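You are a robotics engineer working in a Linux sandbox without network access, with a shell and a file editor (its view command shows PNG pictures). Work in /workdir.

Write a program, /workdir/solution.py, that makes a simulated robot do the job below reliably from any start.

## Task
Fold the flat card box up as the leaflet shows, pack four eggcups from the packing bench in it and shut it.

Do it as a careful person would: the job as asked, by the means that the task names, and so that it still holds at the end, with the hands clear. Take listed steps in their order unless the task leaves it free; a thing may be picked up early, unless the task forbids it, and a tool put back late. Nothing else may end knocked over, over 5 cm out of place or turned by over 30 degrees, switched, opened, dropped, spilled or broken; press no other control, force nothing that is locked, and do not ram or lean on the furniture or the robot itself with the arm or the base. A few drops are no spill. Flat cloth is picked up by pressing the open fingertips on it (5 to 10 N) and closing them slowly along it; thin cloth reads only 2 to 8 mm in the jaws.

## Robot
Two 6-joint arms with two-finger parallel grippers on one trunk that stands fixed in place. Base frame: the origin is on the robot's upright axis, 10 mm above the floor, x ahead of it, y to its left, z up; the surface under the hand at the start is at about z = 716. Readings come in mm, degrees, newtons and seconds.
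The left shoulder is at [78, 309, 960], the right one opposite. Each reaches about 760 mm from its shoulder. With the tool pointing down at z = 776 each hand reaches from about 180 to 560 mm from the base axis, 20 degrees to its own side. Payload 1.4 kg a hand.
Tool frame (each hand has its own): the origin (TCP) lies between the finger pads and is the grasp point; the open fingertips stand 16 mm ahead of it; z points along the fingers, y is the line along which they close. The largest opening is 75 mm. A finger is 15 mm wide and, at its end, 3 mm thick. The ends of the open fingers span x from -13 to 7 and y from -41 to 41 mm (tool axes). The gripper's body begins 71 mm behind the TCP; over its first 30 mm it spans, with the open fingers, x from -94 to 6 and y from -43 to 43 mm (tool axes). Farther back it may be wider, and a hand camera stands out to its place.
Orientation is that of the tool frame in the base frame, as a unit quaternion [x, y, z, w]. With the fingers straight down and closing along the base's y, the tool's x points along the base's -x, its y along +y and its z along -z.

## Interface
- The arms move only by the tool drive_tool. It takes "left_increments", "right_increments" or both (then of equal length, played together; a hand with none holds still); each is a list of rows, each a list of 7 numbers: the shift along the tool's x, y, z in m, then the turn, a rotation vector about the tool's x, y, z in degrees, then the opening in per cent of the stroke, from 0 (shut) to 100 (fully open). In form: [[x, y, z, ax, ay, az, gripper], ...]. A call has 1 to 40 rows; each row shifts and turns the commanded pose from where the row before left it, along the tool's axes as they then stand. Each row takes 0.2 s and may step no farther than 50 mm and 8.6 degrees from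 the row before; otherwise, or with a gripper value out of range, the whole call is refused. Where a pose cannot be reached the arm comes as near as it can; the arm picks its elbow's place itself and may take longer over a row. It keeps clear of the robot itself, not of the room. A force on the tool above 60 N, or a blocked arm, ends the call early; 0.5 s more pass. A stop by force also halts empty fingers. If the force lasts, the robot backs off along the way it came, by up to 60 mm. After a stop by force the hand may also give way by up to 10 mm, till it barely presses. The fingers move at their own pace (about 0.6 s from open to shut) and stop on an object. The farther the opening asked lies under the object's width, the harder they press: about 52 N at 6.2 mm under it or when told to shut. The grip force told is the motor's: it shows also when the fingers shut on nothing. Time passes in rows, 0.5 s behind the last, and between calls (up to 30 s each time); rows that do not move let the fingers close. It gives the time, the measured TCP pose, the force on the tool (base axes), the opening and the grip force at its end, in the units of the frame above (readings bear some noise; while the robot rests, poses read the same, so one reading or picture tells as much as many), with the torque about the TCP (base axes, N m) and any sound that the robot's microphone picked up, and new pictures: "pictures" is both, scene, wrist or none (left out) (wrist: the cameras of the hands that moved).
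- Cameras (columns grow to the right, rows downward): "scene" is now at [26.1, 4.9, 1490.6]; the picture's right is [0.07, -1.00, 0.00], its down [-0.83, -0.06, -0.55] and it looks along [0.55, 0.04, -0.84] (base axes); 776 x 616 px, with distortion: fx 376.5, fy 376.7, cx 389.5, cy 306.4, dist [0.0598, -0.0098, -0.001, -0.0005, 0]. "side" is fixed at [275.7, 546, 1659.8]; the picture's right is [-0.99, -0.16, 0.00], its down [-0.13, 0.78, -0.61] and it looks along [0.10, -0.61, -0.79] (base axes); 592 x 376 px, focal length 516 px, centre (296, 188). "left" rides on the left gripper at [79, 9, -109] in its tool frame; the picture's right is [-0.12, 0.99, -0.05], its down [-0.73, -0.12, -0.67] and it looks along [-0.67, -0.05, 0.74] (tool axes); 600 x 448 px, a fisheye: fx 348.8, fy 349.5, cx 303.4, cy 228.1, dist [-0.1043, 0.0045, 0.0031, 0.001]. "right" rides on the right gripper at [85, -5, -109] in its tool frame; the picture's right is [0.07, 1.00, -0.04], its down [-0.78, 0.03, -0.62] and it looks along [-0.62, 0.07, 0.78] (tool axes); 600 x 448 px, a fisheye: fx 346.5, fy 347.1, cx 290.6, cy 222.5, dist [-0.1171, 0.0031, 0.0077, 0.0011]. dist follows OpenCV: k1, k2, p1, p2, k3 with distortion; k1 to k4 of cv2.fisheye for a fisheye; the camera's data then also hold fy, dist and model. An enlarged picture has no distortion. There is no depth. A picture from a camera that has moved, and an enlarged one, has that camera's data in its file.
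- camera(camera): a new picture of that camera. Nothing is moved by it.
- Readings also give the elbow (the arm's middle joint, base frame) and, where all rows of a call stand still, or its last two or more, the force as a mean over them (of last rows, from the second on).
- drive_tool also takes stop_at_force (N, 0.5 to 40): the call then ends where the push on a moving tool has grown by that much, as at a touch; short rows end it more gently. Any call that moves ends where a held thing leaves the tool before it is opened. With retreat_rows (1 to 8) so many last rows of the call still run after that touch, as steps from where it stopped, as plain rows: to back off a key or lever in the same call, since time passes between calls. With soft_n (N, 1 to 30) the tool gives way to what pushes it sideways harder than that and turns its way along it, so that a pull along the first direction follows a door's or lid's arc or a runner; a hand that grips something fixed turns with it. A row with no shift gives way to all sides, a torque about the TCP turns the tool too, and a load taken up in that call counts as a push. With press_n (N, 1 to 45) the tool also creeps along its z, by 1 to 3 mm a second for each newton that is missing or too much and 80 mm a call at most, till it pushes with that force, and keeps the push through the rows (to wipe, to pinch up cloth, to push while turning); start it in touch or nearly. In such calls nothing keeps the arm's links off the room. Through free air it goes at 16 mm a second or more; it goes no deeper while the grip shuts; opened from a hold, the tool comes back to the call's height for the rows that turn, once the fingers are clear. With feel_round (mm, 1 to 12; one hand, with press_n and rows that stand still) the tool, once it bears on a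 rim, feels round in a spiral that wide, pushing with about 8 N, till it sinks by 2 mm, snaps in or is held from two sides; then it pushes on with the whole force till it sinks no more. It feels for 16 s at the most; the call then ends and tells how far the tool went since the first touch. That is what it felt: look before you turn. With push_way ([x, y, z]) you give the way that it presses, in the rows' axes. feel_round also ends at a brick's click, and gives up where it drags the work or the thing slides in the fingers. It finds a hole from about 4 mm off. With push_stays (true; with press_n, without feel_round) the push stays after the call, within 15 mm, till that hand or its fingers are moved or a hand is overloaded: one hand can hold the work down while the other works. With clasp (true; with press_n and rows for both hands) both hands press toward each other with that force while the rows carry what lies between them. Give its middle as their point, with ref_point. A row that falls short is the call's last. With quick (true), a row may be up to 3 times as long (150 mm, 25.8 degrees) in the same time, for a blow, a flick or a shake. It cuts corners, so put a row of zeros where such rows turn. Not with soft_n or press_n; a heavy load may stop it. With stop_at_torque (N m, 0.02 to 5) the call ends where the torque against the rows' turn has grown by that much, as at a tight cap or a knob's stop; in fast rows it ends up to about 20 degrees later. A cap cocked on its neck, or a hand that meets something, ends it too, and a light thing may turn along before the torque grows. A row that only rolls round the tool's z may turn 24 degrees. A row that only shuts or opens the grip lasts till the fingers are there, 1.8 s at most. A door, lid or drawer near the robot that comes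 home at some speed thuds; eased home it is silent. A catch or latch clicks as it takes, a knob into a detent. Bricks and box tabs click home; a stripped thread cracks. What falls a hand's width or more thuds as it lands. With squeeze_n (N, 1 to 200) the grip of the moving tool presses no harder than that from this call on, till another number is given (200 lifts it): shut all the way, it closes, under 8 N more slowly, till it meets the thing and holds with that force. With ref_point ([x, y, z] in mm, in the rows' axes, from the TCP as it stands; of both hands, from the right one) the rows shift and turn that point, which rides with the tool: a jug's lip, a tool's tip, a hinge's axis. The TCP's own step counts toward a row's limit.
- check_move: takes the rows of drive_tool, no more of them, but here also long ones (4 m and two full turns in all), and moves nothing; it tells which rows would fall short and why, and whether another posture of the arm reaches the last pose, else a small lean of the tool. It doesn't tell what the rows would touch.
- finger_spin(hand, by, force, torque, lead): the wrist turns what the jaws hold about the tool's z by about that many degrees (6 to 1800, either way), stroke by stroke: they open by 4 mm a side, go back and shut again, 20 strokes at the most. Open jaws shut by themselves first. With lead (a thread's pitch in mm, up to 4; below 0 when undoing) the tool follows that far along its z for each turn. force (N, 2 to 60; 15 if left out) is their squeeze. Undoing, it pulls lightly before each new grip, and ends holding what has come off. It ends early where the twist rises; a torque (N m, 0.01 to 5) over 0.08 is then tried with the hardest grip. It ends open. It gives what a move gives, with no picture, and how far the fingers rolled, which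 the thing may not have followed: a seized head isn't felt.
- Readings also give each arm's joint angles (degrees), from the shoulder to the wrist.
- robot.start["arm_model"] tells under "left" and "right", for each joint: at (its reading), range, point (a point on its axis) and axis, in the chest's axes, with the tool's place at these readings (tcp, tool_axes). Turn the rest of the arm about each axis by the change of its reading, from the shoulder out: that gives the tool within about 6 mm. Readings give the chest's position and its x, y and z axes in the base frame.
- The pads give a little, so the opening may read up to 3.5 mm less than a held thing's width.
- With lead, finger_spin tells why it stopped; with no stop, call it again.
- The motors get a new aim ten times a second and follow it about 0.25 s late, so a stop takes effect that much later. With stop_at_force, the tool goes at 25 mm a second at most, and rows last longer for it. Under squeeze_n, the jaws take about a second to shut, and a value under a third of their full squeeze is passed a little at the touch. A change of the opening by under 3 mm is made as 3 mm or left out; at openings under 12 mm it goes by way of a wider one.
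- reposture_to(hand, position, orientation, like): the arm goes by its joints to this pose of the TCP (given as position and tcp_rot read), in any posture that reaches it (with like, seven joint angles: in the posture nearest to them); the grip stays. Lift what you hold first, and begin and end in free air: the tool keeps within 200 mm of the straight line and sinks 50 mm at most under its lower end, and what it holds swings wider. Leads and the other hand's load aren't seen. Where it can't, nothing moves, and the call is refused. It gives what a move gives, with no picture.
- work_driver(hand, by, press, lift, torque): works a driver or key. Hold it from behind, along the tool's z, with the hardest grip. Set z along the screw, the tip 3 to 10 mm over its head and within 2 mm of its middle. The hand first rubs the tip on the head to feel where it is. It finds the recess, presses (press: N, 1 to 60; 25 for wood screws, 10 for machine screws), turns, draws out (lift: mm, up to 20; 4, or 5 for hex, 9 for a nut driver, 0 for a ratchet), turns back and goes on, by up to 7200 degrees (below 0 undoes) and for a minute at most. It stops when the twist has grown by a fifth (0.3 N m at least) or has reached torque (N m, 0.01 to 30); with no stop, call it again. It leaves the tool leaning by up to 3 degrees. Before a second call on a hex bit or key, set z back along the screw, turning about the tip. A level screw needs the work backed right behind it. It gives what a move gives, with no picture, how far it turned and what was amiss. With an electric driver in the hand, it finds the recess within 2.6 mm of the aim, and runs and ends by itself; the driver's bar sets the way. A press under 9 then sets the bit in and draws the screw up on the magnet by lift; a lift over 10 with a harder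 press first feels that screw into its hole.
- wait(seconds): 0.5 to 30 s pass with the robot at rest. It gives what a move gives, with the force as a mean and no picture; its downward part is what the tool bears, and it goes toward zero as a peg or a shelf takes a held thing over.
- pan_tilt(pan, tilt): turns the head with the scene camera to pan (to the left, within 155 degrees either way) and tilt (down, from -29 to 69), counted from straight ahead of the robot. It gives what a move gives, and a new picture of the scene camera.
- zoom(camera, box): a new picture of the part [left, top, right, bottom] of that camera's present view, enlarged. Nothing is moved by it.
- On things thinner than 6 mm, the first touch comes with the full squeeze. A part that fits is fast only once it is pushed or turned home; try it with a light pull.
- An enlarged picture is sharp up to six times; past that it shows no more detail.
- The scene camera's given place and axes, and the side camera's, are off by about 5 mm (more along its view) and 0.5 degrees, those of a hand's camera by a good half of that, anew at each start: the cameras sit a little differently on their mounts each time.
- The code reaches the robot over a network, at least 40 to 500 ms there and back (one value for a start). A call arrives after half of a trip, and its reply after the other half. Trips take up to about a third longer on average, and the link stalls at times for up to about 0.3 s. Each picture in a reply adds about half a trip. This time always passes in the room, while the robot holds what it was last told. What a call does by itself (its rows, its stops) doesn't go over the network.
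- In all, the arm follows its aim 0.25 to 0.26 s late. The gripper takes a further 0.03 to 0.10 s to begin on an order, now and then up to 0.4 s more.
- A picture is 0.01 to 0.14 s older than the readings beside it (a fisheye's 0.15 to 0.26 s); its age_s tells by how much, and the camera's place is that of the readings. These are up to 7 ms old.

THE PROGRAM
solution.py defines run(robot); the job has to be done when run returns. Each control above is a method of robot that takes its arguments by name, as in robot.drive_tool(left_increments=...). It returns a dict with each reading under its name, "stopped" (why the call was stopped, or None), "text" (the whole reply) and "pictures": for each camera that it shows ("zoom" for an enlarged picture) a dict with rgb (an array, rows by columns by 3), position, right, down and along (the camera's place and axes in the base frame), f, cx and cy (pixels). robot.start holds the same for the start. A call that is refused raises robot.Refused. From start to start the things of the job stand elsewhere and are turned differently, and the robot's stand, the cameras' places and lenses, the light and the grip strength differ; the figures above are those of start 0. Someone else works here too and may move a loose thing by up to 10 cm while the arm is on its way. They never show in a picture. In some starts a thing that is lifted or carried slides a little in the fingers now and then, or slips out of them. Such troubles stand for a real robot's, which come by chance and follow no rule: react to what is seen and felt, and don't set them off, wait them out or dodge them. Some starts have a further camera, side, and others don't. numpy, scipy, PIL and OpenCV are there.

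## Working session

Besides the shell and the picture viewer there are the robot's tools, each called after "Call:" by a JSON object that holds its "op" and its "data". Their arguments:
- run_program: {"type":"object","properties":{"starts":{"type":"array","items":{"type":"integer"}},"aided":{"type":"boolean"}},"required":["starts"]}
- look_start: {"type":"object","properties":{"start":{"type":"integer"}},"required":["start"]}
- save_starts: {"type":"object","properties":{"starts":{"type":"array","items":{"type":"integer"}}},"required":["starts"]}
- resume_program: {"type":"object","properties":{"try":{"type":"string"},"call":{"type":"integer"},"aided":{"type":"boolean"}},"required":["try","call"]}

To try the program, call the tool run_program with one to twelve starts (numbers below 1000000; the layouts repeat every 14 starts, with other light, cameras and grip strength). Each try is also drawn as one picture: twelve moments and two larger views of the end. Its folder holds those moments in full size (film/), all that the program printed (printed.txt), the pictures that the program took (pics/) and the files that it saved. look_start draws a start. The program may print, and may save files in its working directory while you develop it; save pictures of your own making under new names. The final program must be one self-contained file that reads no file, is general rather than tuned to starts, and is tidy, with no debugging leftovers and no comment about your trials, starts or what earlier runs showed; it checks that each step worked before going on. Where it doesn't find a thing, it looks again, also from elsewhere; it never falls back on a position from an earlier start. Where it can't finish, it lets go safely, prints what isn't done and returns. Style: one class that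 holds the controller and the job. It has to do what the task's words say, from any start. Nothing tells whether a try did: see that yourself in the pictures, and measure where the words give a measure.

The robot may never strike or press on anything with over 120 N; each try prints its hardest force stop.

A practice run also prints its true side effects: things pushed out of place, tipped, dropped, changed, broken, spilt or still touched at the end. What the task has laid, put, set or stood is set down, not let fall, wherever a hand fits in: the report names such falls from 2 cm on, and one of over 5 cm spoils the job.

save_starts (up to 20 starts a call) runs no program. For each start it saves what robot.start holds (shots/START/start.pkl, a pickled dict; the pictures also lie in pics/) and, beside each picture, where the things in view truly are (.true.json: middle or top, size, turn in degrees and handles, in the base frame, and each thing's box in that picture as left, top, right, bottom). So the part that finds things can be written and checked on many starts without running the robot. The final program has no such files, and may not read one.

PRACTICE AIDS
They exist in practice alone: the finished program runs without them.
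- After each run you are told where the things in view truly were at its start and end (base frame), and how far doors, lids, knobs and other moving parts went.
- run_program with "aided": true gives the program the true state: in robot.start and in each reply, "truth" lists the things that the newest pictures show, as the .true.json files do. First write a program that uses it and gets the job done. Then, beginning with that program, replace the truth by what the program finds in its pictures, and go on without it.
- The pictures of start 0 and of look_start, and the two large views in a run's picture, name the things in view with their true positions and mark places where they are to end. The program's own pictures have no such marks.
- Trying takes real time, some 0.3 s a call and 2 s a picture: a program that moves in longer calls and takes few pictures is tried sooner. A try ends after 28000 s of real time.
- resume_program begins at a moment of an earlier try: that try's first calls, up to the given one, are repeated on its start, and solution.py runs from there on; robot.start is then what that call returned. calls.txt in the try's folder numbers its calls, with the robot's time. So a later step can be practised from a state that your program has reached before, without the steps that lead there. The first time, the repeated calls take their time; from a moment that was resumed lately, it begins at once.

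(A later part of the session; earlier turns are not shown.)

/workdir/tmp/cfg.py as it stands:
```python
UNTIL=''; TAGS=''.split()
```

```bash
cd /workdir && cat mk.sh build.sh py && cat src/e_act.py
```

```text
#!/bin/bash
# mk.sh [until] [tags at which pad() takes a hand picture]; resumed runs pick their checkpoint by themselves
cd /workdir; echo "UNTIL='$1'; TAGS='$2'.split()" > tmp/cfg.py; ./build.sh "e4.py tmp/cfg.py e5.py"
#!/bin/bash
cd /workdir; cat src/[a-y]_*.py dev.py $1 > solution.py; cat src/[a-y]_*.py > core.py; python3 -c "import ast;ast.parse(open('solution.py').read())"
#!/bin/bash
cd /workdir; OMP_NUM_THREADS=1 PYTHONPATH=.:$PYTHONPATH python3 "$@"
    # ------------------------------------------------------------------ ways of the hands

    def way(self, point, axes, grip=None, force=(0, 0, 0), at=(0, 0, 0)):
        """A way that is given in the box frame; the force acts at an offset from the fingertips' middle."""
        box = turn(self.state[BOX[3]] * EZ)
        return Way(self.spot(*point), box @ axes, grip, np.r_[box @ force, box @ np.cross(at, force)])

    def local(self, point):
        return turn(-self.state[BOX[3]] * EZ) @ (point - self.state[BOX[:3]])

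    def obstacles(self):
        """Small balls that cover the rims of the eggcups and the edges of the box."""
        balls = [(*cup + 18 * heading(angle) + 27 * EZ, 8) for cup in self.cups for angle in range(0, 360, 45)]
        for corners in self.corners():
            for a, b in zip(corners, np.roll(corners, 1, 0)):
                balls += [(*p, THICK / 2) for p in np.linspace(a, b, 2 + int(np.linalg.norm(b - a) / 12))]
        return np.array(balls)

    def margin(self, hand, ways, obstacles, other=None, least=-np.inf):
        """The least room that an arm has at these ways, in its joints and from all that is about it."""
        if other is None:
            other = self.balls(OTHER[hand], self.goal[OTHER[hand]], self.grip[OTHER[hand]])
        q, room = None, np.inf
        for way in ways:
            q, miss = self.solve(hand, way.point, way.axes, q, self.chain)
            if miss > 0.2:
                return -10 - 15 * miss
            balls = self.balls(hand, q, self.grip[hand] if way.grip is None else way.grip)
            aimed = self.trunk_gap(self.balls(hand, q + self.give(hand, q, way.force), 50)) if way.force[2] < -20 else 99
            body = np.delete(balls, [0, 1, 2, 9, 10, 11], 0)
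            rooms = np.array([1.2 * np.abs(self.model[hand]["range"] - q[:, None]).min() - 6, 0.6 * (q[2] - 24),
                              (body[:, 2] - body[:, 3]).min() - self.state[BOX[2]] + 4, self.gap(body, obstacles) + 6,
                              min(self.trunk_gap(balls), aimed - 20) / 2 - 3, self.gap(balls, other) / 2 - 3])
            self.rooms = np.minimum(rooms, self.rooms if room < np.inf else rooms)  # DEV
            room = min(room, -4 * np.log(np.exp(-rooms / 4).sum()))
            if room <= least:
                break
        return room

    def choose(self, hand, options, ways, ample=15, other=None):
        """The first option whose ways leave the arm ample room, or else the one that leaves it the most."""
        obstacles, best, most = self.obstacles(), None, -np.inf
        for option in options:
            room = self.margin(hand, ways(option), obstacles, other, most)
            if room > most:
                best, most = option, room
            if room > ample:
                break
        return best

    def here(self, hand):
        return Way(*self.tip(hand, self.goal[hand]), self.grip[hand], self.force[hand])

    def above(self, way, height=SAFE):
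        level = max(way.point[2], self.state[BOX[2]] + height + self.hang(way.axes))
        return way._replace(point=np.r_[way.point[:2], level], force=FREE)

    def rise(self, hand, height=SAFE):
        way = self.here(hand)
        if way.force.any() or way.point[2] < self.above(way, height).point[2] - 3:
            self.move({hand: [way._replace(force=way.force / 2), way._replace(force=FREE), self.above(way, height)]})

    def visit(self, hand, way, height=SAFE):
        """Takes a hand up, over and down to a way."""
        self.rise(hand, height)
        self.swing(hand, self.above(way, height))
        self.move({hand: [way]})
        self.check_arrival(hand)

    def check_arrival(self, hand):
        if np.linalg.norm(self.tip(hand)[0] - self.here(hand).point) > 22:
            raise RuntimeError(f"the {hand} hand is held up")

    def retire(self, hand):
        """Takes a hand out of the other's way and out of the head's view."""
        side = 1 if hand == "left" else -1
        way = Way(np.array([200, side * 560, self.state[BOX[2]] + 230]), down(side * 60))
        if np.linalg.norm(self.here(hand).point - way.point) > 50:
            self.rise(hand)
            self.swing(hand, way)

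    def hold(self, hand, x, y, ways=()):
        """Pins the card to the bench with shut fingers, at or ahead of a spot, clear of the other hand's ways."""
        def fingers(option, z=THICK + 3, press=0.0):
            shift, lean, toward = option
            return self.way((x, y + shift, z), down(toward - 75 * side, lean, toward), 0, (0, 0, -press))

        side, x = -1 if hand == "left" else 1, max(x, 25 - self.inset(0, y))
        ahead = bearing(self.spot(x, y) - self.model[hand]["point"][0]) - self.state[BOX[3]]
        other = [self.balls(OTHER[hand], self.solve(OTHER[hand], *way[:2])[0], way.grip) for way in ways]
        options = product((0, 25, 50, 75, 110) if ways else (0,), (35, 43, 50, 56), (70 * side, 90 * side, ahead))
        option = self.choose(hand, sorted(options, key=lambda o: o[0] + (o[1] - 35) ** 2 / 6), lambda o: [fingers(o)], 2,
                             np.vstack(other) if ways else None)
        for again in range(2):
            self.visit(hand, fingers(option, 15))
            self.move({hand: [fingers(option, press=press) for press in (0, 5, 14, 28)]}, 6)
            if y < -100:
                self.forget([FOLD["back"], FOLD["lid"]], 2, 0)
            if self.measure([self.overview()], {}) or again:
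                return
            self.survey()

    # ------------------------------------------------------------------ creases

    def finger(self, point, axes, grip, side, force=(0, 0, 0)):
        """The way that puts the lowest corner of the pad on a side at a point of the box frame."""
        at = axes[:, 1] * np.sign(axes[:, 1] @ side) * grip / 2 - axes[:, 0] * np.clip(60 * axes[2, 0], -7, 6)
        return self.way(point - at, axes, grip, force, at)

    def stance(self, name, roll):
        """Tool axes with the right hand's pads along a crease, and the place on it to work at; the left hand holds."""
        def placed(option):
            flip, tilt, along = option
            axes = turn(roll * heading(out + 90)) @ down(ahead - flip, tilt, ahead)
            return axes, np.r_[crease, 0] + along * heading(ahead)

        def ways(option):
            axes, foot = placed(option)
            return [self.finger(foot + u * heading(out) + z * EZ, axes, 60, heading(out))
                    for u, z in ((width + 8, 0), (width + 8, SAFE), (20, SAFE), (20, 20), (-15, 38), (-0.7 * width, 15))]

        self.survey()
        crease, (out, width) = PANELS[name][1], FLAPS[name]
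        ahead = (out + 90) % 180
        option = self.choose("right", [(flip, tilt, along) for tilt in (30, 20, 40, 10) for flip in (0, 180)
                                       for along in (-15, -35, 10)], ways, 8)
        self.hold("left", -25 * heading(out)[0], 5 if "side" in name else -185, ways(option))
        return placed(option)

    def prise(self, hand, name, crease, again):
        """Pinches a panel's edge against a finger that stands behind its crease, and rolls it up."""
        def jaws(option, angle, spare=None, press=0.0, share=0.8, lift=0.0):
            flip, tilt, along = option
            span = (back + width * heading(angle)[0]) * heading(out) + (width * heading(angle)[1] - THICK) * EZ
            grip = min(STROKE, np.linalg.norm(span) + (spare or 0))
            axes = turn(np.degrees(np.arcsin(unit(span)[2])) * heading(out - 90)) @ down(out + 90 * flip, tilt, out + 90 * flip)
            foot = np.r_[crease, THICK + lift + 7 * np.sin(np.radians(tilt))] + along * heading(out + 90) - back * heading(out)
            return self.way(foot + grip / 2 * unit(span), axes, 0 if spare is None else grip,
                            -press * (EZ + 0.12 * (spare is None) * heading(out)), -share * span / 2)

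        (out, width), flat = FLAPS[name], self.state[FOLD[name]] < RAISED
        width *= heading(self.state[FOLD[name]])[0]
        back = 14 if flat else 67 - width
        option = self.choose(hand, [(f, t, a) for t in (0, 5, 10) for f in (1, -1) for a in np.roll((0, -25, 25), again)],
                             lambda o: [jaws(o, 0, 8, PRESS, 0.5, 15), jaws(o, 42, 8)], -1)
        self.visit(hand, jaws(option, 20, 8, lift=40))
        self.move({hand: [jaws(option, 0, 10, lift=22 if flat else 42)]})
        if not self.measure([self.shoot(hand)], {}):
            raise RuntimeError("the box is not where it was")
        most = next((angle for angle in range(50 if flat else 70, 30, -4)
                     if self.margin(hand, [jaws(option, angle, 0, 24)], np.zeros((1, 4))) > -8), 30)
        for top, force in ((28, 21 + 3 * again), (most, 16)) if flat else ((most, 8),):
            self.move({hand: [jaws(option, -1, 8, press, 0) for press in (0, 3, 5)]
                       + [jaws(option, -1, 7, k * PRESS, 0.5 * k) for k in (0.4, 0.7, 1)]}, 5)
            self.move({hand: [jaws(option, -1, None, PRESS, 0.5)] * 4}, 5, squeeze_n=force)
            self.pad("pinched", hand, crease, out)
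            self.move({hand: [jaws(option, angle, None, np.clip(51 - 0.6 * angle, 24, PRESS))
                              for angle in (*np.linspace(0, top, 20), *[top] * (8 if flat else 40))]})
            self.pad("a %d" % top, hand, crease, out)
            self.move({hand: [jaws(option, k * top, 2, 24) for k in (0.95, 0.85, 0.7, 0.55)]
                       + [jaws(option, top / 3, 8, press) for press in (24, 12, 0, 0)]
                       + [jaws(option, top / 3, 8, lift=4)]}, squeeze_n=200)

    def lift(self, hand, name):
        """Lifts a flat panel that stands out over the bench's edge from below."""
        def pad(angle, share=0.0, push=0.0, off=0.0):
            c, s = heading(angle)[:2]
            along, across = c * heading(out) + s * EZ, c * EZ - s * heading(out)
            return self.finger(foot + width * along + off * heading(out) + 15 * axes[:, 2], axes, STROKE,
                               heading(out), share * MOMENT / width * across - push * along)

        crease, (out, width) = PANELS[name][1], FLAPS[name]
        axes, foot = self.stance(name, 22)
        self.visit(hand, pad(0, off=15))
        self.move({hand: [pad(0, 0, push) for push in (0, 3)]
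                   + [pad(angle, min(1, angle / 15), np.interp(angle, (20, 50), (6.5, 0))) for angle in range(0, 56, 5)]}, 8)
        self.pad("lifted", hand, crease, out)
        self.move({hand: [pad(angle, angle / 25 - 1) for angle in range(50, 24, -5)] + [pad(25, off=20)]}, 8)

    def bend(self, hand, name, top, press=0.0, dwell=0):
        """Pushes a raised panel over to the angle top and lets it come back slowly."""
        crease, (out, width), start = PANELS[name][1], FLAPS[name], self.state[FOLD[name]]
        axes, foot = self.stance(name, 0)
        reach = width - 12

        def pad(angle, torque=0.0, off=0.0, press=0.0):
            c, s = heading(angle)[:2]
            if angle <= 90:
                u, z = width * c + THICK / 2, max(4, width * s - 12 - 5 * c)
                force = np.array([-1 - 0.2 * c, 0]) / (width * max(s, 0.55))
            else:
                u, z, force = reach * c + THICK / 2 * s, reach * s + THICK / 2 * (1 - c), np.array([-s, c]) / reach
            return self.finger(foot + (u + off) * heading(out) + z * EZ, axes, 50, heading(out),
                               (torque * force[0] - 0.6 * s * press) * heading(out) + (torque * force[1] - press) * EZ)

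        self.visit(hand, pad(start, off=9))
        torque = MOMENT
        self.move({hand: [pad(start, k * torque) for k in (0, 0.3, 0.6, 0.8)]
                   + [pad(a, torque) for a in np.linspace(start, 105, 20)]}, 8)
        for _ in range(3):
            self.pad("torque %.0f" % torque, hand, crease, out)
            behind = (self.local(self.tip(hand)[0]) - self.local(pad(105).point)) @ heading(out)
            if behind < 4:
                break
            torque += 0.12 * min(behind, 10) * reach
            self.move({hand: [pad(105, torque)] * 2})
        self.move({hand: [pad(a, torque) for a in np.arange(110, top, 6)]
                   + [pad(top, torque, press=k * press) for k in (0, 0.5, 1)]}, 8)
        if dwell:
            self.call("wait", seconds=dwell)
        self.pad("bent", hand, crease, out)
        self.move({hand: [pad(top * (KEEP + k * (1 - KEEP)), torque * max(k, 0)) for k in np.arange(1, -0.25, -0.1)]}, 8)
        self.pad("off", hand, crease, out)
        self.rise(hand)

    def tuck(self, hand, across, along, top=157):
        """One finger takes an ear round its crease, low down at first; then the other backs the side from outside."""
        ear = ("far" if across > 0 else "near") + (" front ear" if along > 0 else " back ear")
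        start, out, ahead = min(-40, self.state[FOLD[ear]]), across * EX, along * EY
        crease = 80 * out + 83 * ahead

        def jaws(tilt, angle, push=0.0, off=0.0):
            c, s = heading(angle)[:2]
            low = np.interp(angle, (-30, 5, 40, 70), (0, 1, 1, 0))
            inner = 4 - 40 * s + 5 * c + off
            grip = max(0, np.interp(angle, (110, top), (22, 1)) - inner) * np.interp(angle, (45, 70), (0, 1))
            axes = down((28 * low * across - 90) * along, tilt, -90 * along)
            point = crease + inner * out + (40 * c + 5 * s + 15 - 7 * low) * ahead + (20 - 11 * low) * EZ
            return self.finger(point, axes, grip, -out, -push * (c * out + s * ahead) * np.interp(angle, (130, top), (1, 0)))

        tilt = self.choose(hand, (40, 33, 47),
                           lambda t: [self.above(jaws(t, start, off=20)), jaws(t, 5), jaws(t, 40), jaws(t, top)], 6)
        self.visit(hand, jaws(tilt, start, off=20))
        self.move({hand: [jaws(tilt, a, 0.7) for a in np.linspace(start, 30, 8)]}, 10)
        self.pad('30', hand, crease[:2], 90 - 90 * across, -1)
        self.check_arrival(hand)
        self.move({hand: [jaws(tilt, a, 1) for a in np.linspace(38, top, 16)]}, 10)
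        self.call("wait", seconds=4)
        self.pad("top", hand, crease[:2], 90 - 90 * across, -1)
        self.move({hand: [jaws(tilt, a, (a - 80) / (top - 80)) for a in np.linspace(top, 75, 9)]}, 10)
        self.pad("off", hand, crease[:2], 90 - 90 * across, -1)
        self.rise(hand)

    def card(self, name, point, **folds):
        """Where a point of the flat blank would be in the box frame with these folds, and its panel's axes."""
        state = self.state.copy()
< truncated lines 255-283 >
... self.hem(front, roll)
            force = np.cross(EX, ridge - 86.5 * EY) * MOMENT * (torques[0] - torques[1]) / 58 ** 2
            way = self.way(ridge + inner @ [0, depth, THICK / 2], turn((front + roll - 90) * EX) @ down(0, tilt, 0),
                           grip, force, -depth * inner[:, 1])
            return way._replace(force=way.force + np.r_[0, 0, 0, MOMENT * torques[1] * heading(self.state[BOX[3]])])

        front, roll = self.state[FOLD["front"]], self.state[FOLD["rim"]] + self.state[FOLD["inner"]]
        grip = 70 if front > 20 else 40
        tilt = self.choose(hand, (10, 20, 30), lambda t: [jaws(t, front, roll, grip), jaws(t, 26, 96, 0)], 6)
        self.visit(hand, jaws(tilt, front, roll, grip, depth=65), 130)
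        self.move({hand: [jaws(tilt, front, roll, grip)] + [jaws(tilt, front, roll, 0)] * 4}, 10)
        self.pad("pinch", hand, (0, 86.5), 90, -1)
        if front < 35:
            self.move({hand: [jaws(tilt, front + 10, roll, 0, (0.8, 0)), jaws(tilt, 84, 26, 0, (0.8, -0.6))]}, 6)
            self.call("wait", seconds=6)
            self.pad("up", hand, (0, 86.5), 90, -1)
            self.move({hand: [jaws(tilt, 50, 50, 0)]}, 6)
        self.move({hand: [jaws(tilt, 38, 55, 0, (0, 0.7)), jaws(tilt, 26, 96, 0, (-0.2, 0.6))]}, 6)
        self.call("wait", seconds=5)
        self.pad("broken", hand, (0, 86.5), 90, -1)
        self.move({hand: [jaws(tilt, 45, 55, 0), jaws(tilt, 64, 44, 0, (0.3, -0.1))]}, 6)
        self.pad("up", hand, (0, 86.5), 90, -1)
        self.move({hand: [jaws(tilt, 45, 55, 0)] + [jaws(tilt, 45, 55, 60)] * 3 + [jaws(tilt, 45, 55, 60, depth=70)]}, 8)
        self.pad("off", hand, (0, 86.5), 90, -1)

    def roll_hem(self, hand):
        """One finger backs the front wall, the other rolls the inner wall over the ears; then the jaws pinch both."""
        stages = np.array([(44, 74, 60, 12), (62, 85, 54, 0), (72, 95, 38, 0), (72, 112, 24, 0), (76, 140, 8, 0),
                           (88, 162, 0, 0)])  # the front wall's angle, the roll, the hand's lean, the outer finger's gap

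        def jaws(tilt, stage, off=0.0):
            front, roll, lean, gap = (np.interp(stage, range(len(stages)), v) for v in stages.T)
            ridge, wall, inner = self.hem(front, roll)
            point, across = ridge + 33 * inner[:, 1], turn(-lean * EX) @ EY
            force = np.interp(roll, (60, 115), (0, 0.7)) * MOMENT / 33 * inner[:, 2]
            force += max(0, MOMENT * (front - 45) / 43 - np.cross(point - 86.5 * EY, force)[0]) / 46 * wall[:, 2]
            grip = ((wall @ [0, 53, -THICK / 2] + (0, 86.5, THICK / 2) - point)
                    @ (across if front + lean < 90 else wall[:, 2] / (wall[:, 2] @ across)))
            return self.finger(point + (13, off, 0), turn(-lean * EX) @ down(0, tilt, 0), grip + gap, -EY, force * (off == 0))

        def pinch(z, grip, press):
            return self.way((20, min(83.5, 91 - grip / 2), z), down(0, tilt, 0), grip, (0, 0, -press))

        tilt = self.choose(hand, (10, 20, 30), lambda t: [jaws(t, 0, 45), jaws(t, 2), jaws(t, 5)], 6)
        self.visit(hand, jaws(tilt, 0, 45), 130)
        self.move({hand: [jaws(tilt, 0, 1)]}, 8)
        self.pad("s 0", hand, (0, 86.5), 90, -1)
        self.move({hand: [jaws(tilt, k) for k in np.arange(1, 25) / 6]}, 8)
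        self.pad("s 4", hand, (0, 86.5), 90, -1)
        self.move({hand: [pinch(*step) for step in ((38, 30, 5), (32, 30, 7), (28, 27, 9), (27, 23, 8), (27, 19, 6))]}, 4)
        for press in (11, 15, 20, 25):
            self.move({hand: [pinch(min(27, self.local(self.tip(hand)[0])[2]), 0, 5)] * 9}, squeeze_n=35)
            self.pad("shut", hand, (0, 86.5), 90, -1)
            if self.reply[hand + "_opening"] < 11.5:
                return
            self.move({hand: [pinch(27, self.reply[hand + "_opening"] + 10, k * press) for k in (0.5, 0.7, 0.9, 1, 1)]}, 4)
        raise RuntimeError("the inner wall does not go down")

    def latch_hem(self):
        """The right hand stops the inner wall's foot and pushes it; the left one presses it down by its rim."""
        def stop(y, z, push=0.0, press=0.0):
            return self.way((-35, wall + y, z), down(-15, 55, 75), 0, (0, push, -press))

        def rim(z, push=0.0, press=0.0):
            return self.way((22, wall - 3, z), down(70, 15, -20), 0, (0, -0.6 * push, -press))

        self.rise("right", 20)
        wall = self.local(self.tip("left")[0])[1]
        self.move({"right": [stop(-30, 22), stop(-8, 18), stop(-7, 17, 3)]}, 12)
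        self.move({"right": [stop(-7, 6, push, press) for push, press in ((3, 2), (2.5, 5), (2, 9.5), (1.5, 9.5))]}, 6)
        self.pad("stop", "right", (0, 86.5), 90, 1)
        self.pad("left", "left", (0, 86.5), 90, -1)
        wall, jaws = self.local(self.tip("left")[0])[1], Way(*self.tip("left"), 26)
        self.move({"left": [jaws] * 4 + [self.above(jaws, 65)]}, squeeze_n=200)
        self.move({"left": [rim(75)]})
        self.move({"left": [rim(58), rim(57, press=10), rim(55, press=16)]}, 4)
        self.pad("10", "left", (0, 86.5), 90, -1)
        for push in (5, 8, 11):
            steps = [(push * k, press) for k, press in ((0.7, 16), (1, 16), (1, 16), (1, 22), (1, 28), (1, 34), (0.6, 36))]
            self.move({"left": [rim(55, *step) for step in steps], "right": [stop(-7, 10, push) for push, _ in steps]})
            self.pad("push %d" % push, "right", (0, 86.5), 90, 1)
            self.pad("40", "left", (0, 86.5), 90, -1)
            if self.clicks:
                break
        self.move({"left": [rim(55, press=25)], "right": [stop(-8, 9), stop(-25, 15)]})
        self.rise("left")
        self.pad("off", "left", (0, 86.5), 90, -1)

    def swing_back(self, end):
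        """The jaws take the lid by its flap, pull the back wall up by it and let it down to the angle end."""
        flap = self.state[FOLD["flap"]]

        def jaws(tilt, back, grip, pull=0.0, depth=25):
            point, _ = self.card("flap", (0, depth - 339, -grip / 2), back=back, lid=0)
            return self.finger(np.maximum(point, (0, -400, 3)), turn(min(50, 90 - flap - back) * EX) @ down(0, tilt, 0),
                               grip, -EY, pull * turn(-back * EX) @ (0, -1, 0.15))

        start, top = self.state[FOLD["back"]] + 0.8 * self.state[FOLD["lid"]], min(90, 130 - flap)
        level = max(start, 40 - flap)
        tilt = self.choose("right", (10, 20, 30), lambda t: [jaws(t, start, 50, depth=-30), jaws(t, top, 0)], 3)
        self.visit("right", jaws(tilt, start, 50, depth=-30))
        self.move({"right": [jaws(tilt, start, 50, depth=28), jaws(tilt, level, 26)] + [jaws(tilt, level, 0)] * 5}, 8)
        self.pad("held", "right", (0, -86.5), -90, 1)
        self.move({"right": [jaws(tilt, back, 0, 3) for back in np.linspace(level, top, 16)]}, 12)
        self.pad("up", "right", (0, -86.5), -90, 1)
        if self.reply["right_opening"] < 1:
            raise RuntimeError("the flap is not in the jaws")
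        self.call("wait", seconds=8 if end else 1)
        self.move({"right": [jaws(tilt, back, 0, 2) for back in np.linspace(top, end, 12)]}, 15)
        self.pad("rest", "right", (0, -86.5), -90, 1)
        self.move({"right": [jaws(tilt, end + 4, grip) for grip in (0, 0, 30, 50, 50)] + [jaws(tilt, end + 4, 50, depth=-30)]}, 10)

    def straddle(self, first, second, force):
        """The way that puts the fingertips at two points of the box's middle plane."""
        _, y, z = span = np.subtract(second, first)
        return self.way(first + span / 2, turn(bearing((y, z)) * EX) @ down(0, 5, 0), np.linalg.norm(span), force)

    def bring_lid(self):
        """The right hand brings the lid over while the left one backs the front wall."""
        def behind(angle, push=0.0, press=0.0):
            back = min(90, angle / 1.15)
            point, _ = self.card("lid", (0, -197, 0), back=back, lid=angle - back)
            lean = np.interp(angle, (70, 110, 126, 149), (55, 64, 63, 46))  # the lower finger backs the wall
            return self.finger(point, turn(lean * EX) @ down(0, 5, 0), np.clip(1.2 * (point[2] - 12), 0, STROKE), EY,
                               (0, push, -press))

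        def ahead(y, push=0.0):
            return self.way((0, y, 42), turn(-50 * EX) @ down(0, 5, 0), 0, (0, -push, 0))

        angles = np.linspace(np.clip(self.state[FOLD["back"]] + self.state[FOLD["lid"]], 30, 80) - 12, 149, 25)
        pushes = np.interp(angles, (angles[2], 100, 120, 140, 149), (0, 1.3, 3.2, 3, 1))
        self.visit("left", ahead(105))
        self.visit("right", behind(angles[0])._replace(point=self.spot(0, -340, 60)))
        self.move({"right": [behind(23)._replace(point=self.spot(0, -330, 30))]})
        self.move({"left": [ahead(91)], "right": [behind(angles[0])]}, 15)
        self.move({"left": [ahead(91, push) for push in pushes],
                   "right": [behind(angle, push, max(0, angle - 90) / 40) for angle, push in zip(angles, pushes)]}, 6)
        self.pad("R", "right", (0, -86.5), -90, 1)
        self.pad("L", "left", (0, 86.5), 90, 1)
        self.move({"left": [ahead(135)]}, 12)

    def tuck_flap(self):
        """One left finger takes the lid down, the other bends the flap into the box; the right hand backs the wall."""
        def jaws(rise, flap, push=0.0, press=1.0, lever=29):
            folds = dict(back=90, lid=90 - rise, flap=flap)
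            return self.straddle(self.card("lid", (0, -264, 0), **folds)[0],
                                 self.card("flap", (0, -299 - lever, 0), **folds)[0], turn(rise * EX) @ (0, -push, -press))

        def both(steps, pace):
            wall = [self.straddle((0, -89, 44), (0, -42, 84), (0, 1 + step[2], -1)) for step in steps]
            self.move({"left": [jaws(*step) for step in steps], "right": wall}, pace)
            self.pad("R", "right", (0, -86.5), -90, 1)
            self.pad("L", "left", (0, 86.5), 90, 1)

        self.rise("left", 150)
        self.move({"left": [self.above(jaws(35, 25), 165), jaws(35, 25), jaws(28, 20)]}, 12)
        both([(24, 20, 0), (21, 20, 0), (21, 35, 0)], 4)
        push = 3.5
        both([(21, flap, np.interp(flap, (50, 75), (0, push))) for flap in range(45, 116, 5)], 4)
        for _ in range(4):
            left, right = (self.local(self.tip(hand)[0])[1] - self.local(self.here(hand).point)[1] for hand in HANDS)
            if left - right < 3:
                break
            push += 0.1 * min(left - right, 10)
            both([(21, 115, push)] * 2, 4)
        both([(rise, 115, push) for rise in (18, 15, 13, 11)], 3)
        both([(11, 100, push / 2, 2, 21), (10, 70, 1, 3, 20), (9, 20, 0, 3, 22)], 3)
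        both([(4, -10, 0, 4), (0, -20, 0, 7), (-1, -20, 0, 10), (-1, -20, -1, 10)], 3)

    # ------------------------------------------------------------------ carrying

    def drag(self, place):
        """Takes a raised side by its faces and slides the box to a place (x, y, turn)."""
        def jaws(option, share, grip, z=22.0, off=0.0):
            across, flip, tilt = option
            self.state[BOX] = start + share * (end - start)
            off += 0.4 * share * (93 - sides[across])                    # a side that leans springs the box back
            way = self.way((across * (81 + off), -25, z), down(90 * flip, tilt, 90 * flip), grip)
            self.state[BOX] = start
            return way

        start, end = self.state[BOX], np.insert(np.array(place, float), 2, self.state[BOX[2]])
        sides = {-1: self.state[FOLD["near side"]], 1: self.state[FOLD["far side"]]}
        option = self.choose("right", [(a, f, t) for t in (10, 20, 30, 0, 40) for f in (1, -1) for a in sides
                                       if sides[a] >= min(40, max(sides.values()))],
                             lambda o: [jaws(o, share, STROKE, z) for share in (0, 1) for z in (22, SAFE)], 5)
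        self.visit("right", jaws(option, 0, STROKE, off=8))
        self.move({"right": [jaws(option, 0, grip, off=grip / 8) for grip in (60, 45, 30, 15, 0, 0, 0, 0)]}, squeeze_n=35)
        self.move({"right": [jaws(option, share, 0, 30) for share in np.linspace(0, 1, 8)]}, 12)
        last, pull = jaws(option, 1, 0, 30), np.zeros(6)
        for _ in range(2):
            point, axes = self.tip("right")
            pull += np.r_[0.1 * np.clip(last.point - point, -15, 15)[:2], 0, 0, 0, 120 * turn_vector(last.axes @ axes.T)[2]]
            self.move({"right": [last._replace(force=pull.copy())]})
        self.move({"right": [jaws(option, 1, grip, 26, grip / 8) for grip in (0, 0, 15, 35, 55, STROKE)]}, squeeze_n=200)
        self.state[BOX] = end
        self.rise("right")

    def cup_way(self, foot, yaw, lean, grip):
        """The jaws about an eggcup that stands at foot."""
        yaw += self.state[BOX[3]]
        return Way(foot + 15 * EZ + (0.5 + 12 * np.tan(np.radians(lean))) * heading(yaw), down(yaw, lean, yaw), grip)

    def cup_grips(self, cup, place):
        """The yaw and lean with which the left hand takes an eggcup, and those with which it sets it down."""
        def ways(foot, option, grip):
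            return [self.cup_way(foot, *option, grip), self.above(self.cup_way(foot, *option, grip))]

        def best(foot, lean, grip):
            ahead = bearing(foot - self.model["left"]["point"][0]) * (not self.packed(foot))
            return self.choose("left", [(yaw, lean) for yaw in sorted(range(-120, 61, 15), key=lambda y: abs(y - ahead))],
                               lambda option: ways(foot, option, grip), 6)

        return self.choose("left", ((best(cup, lean, STROKE), best(place, lean, 60)) for lean in (10, 20, 30, 0, 38, 46, 55)),
                           lambda pair: ways(cup, pair[0], STROKE) + ways(place, pair[1], 60), 4)

    def carry(self, cup, place):
        """Takes the eggcup that stands at cup and sets it down at place; tells whether it got there."""
        pick, put = self.cup_grips(cup, place)
        self.visit("left", self.above(self.cup_way(cup, *pick, STROKE)))
        seen = [foot for foot in self.find_cups(self.shoot("left"), cup, 70) if np.linalg.norm(foot - cup) < 25]
        if not seen:
            return False
        self.move({"left": [self.cup_way(seen[0] + lift * EZ, *pick, STROKE) for lift in (35, 0)]}, 10)
        self.move({"left": [self.cup_way(seen[0], *pick, 0)] * 5}, squeeze_n=20)
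        self.laden = True
        for way in (self.above(self.cup_way(seen[0], *pick, 0)), self.above(self.cup_way(place, *put, 0)),
                    self.cup_way(place + 10 * EZ, *put, 0), self.cup_way(place - 2 * EZ, *put, 0)):
            if self.reply["left_opening"] > 30:
                self.move({"left": [way]}, 15 if way.point[2] > place[2] + 20 else 4)
        width, self.laden = self.reply["left_opening"], False
        self.move({"left": [self.here("left")._replace(grip=min(STROKE, width + 10))] * 2}, squeeze_n=200)
        self.rise("left")
        return width > 30

    def packed(self, cup):
        return np.abs(self.local(cup)[:2]).max() < 75
```

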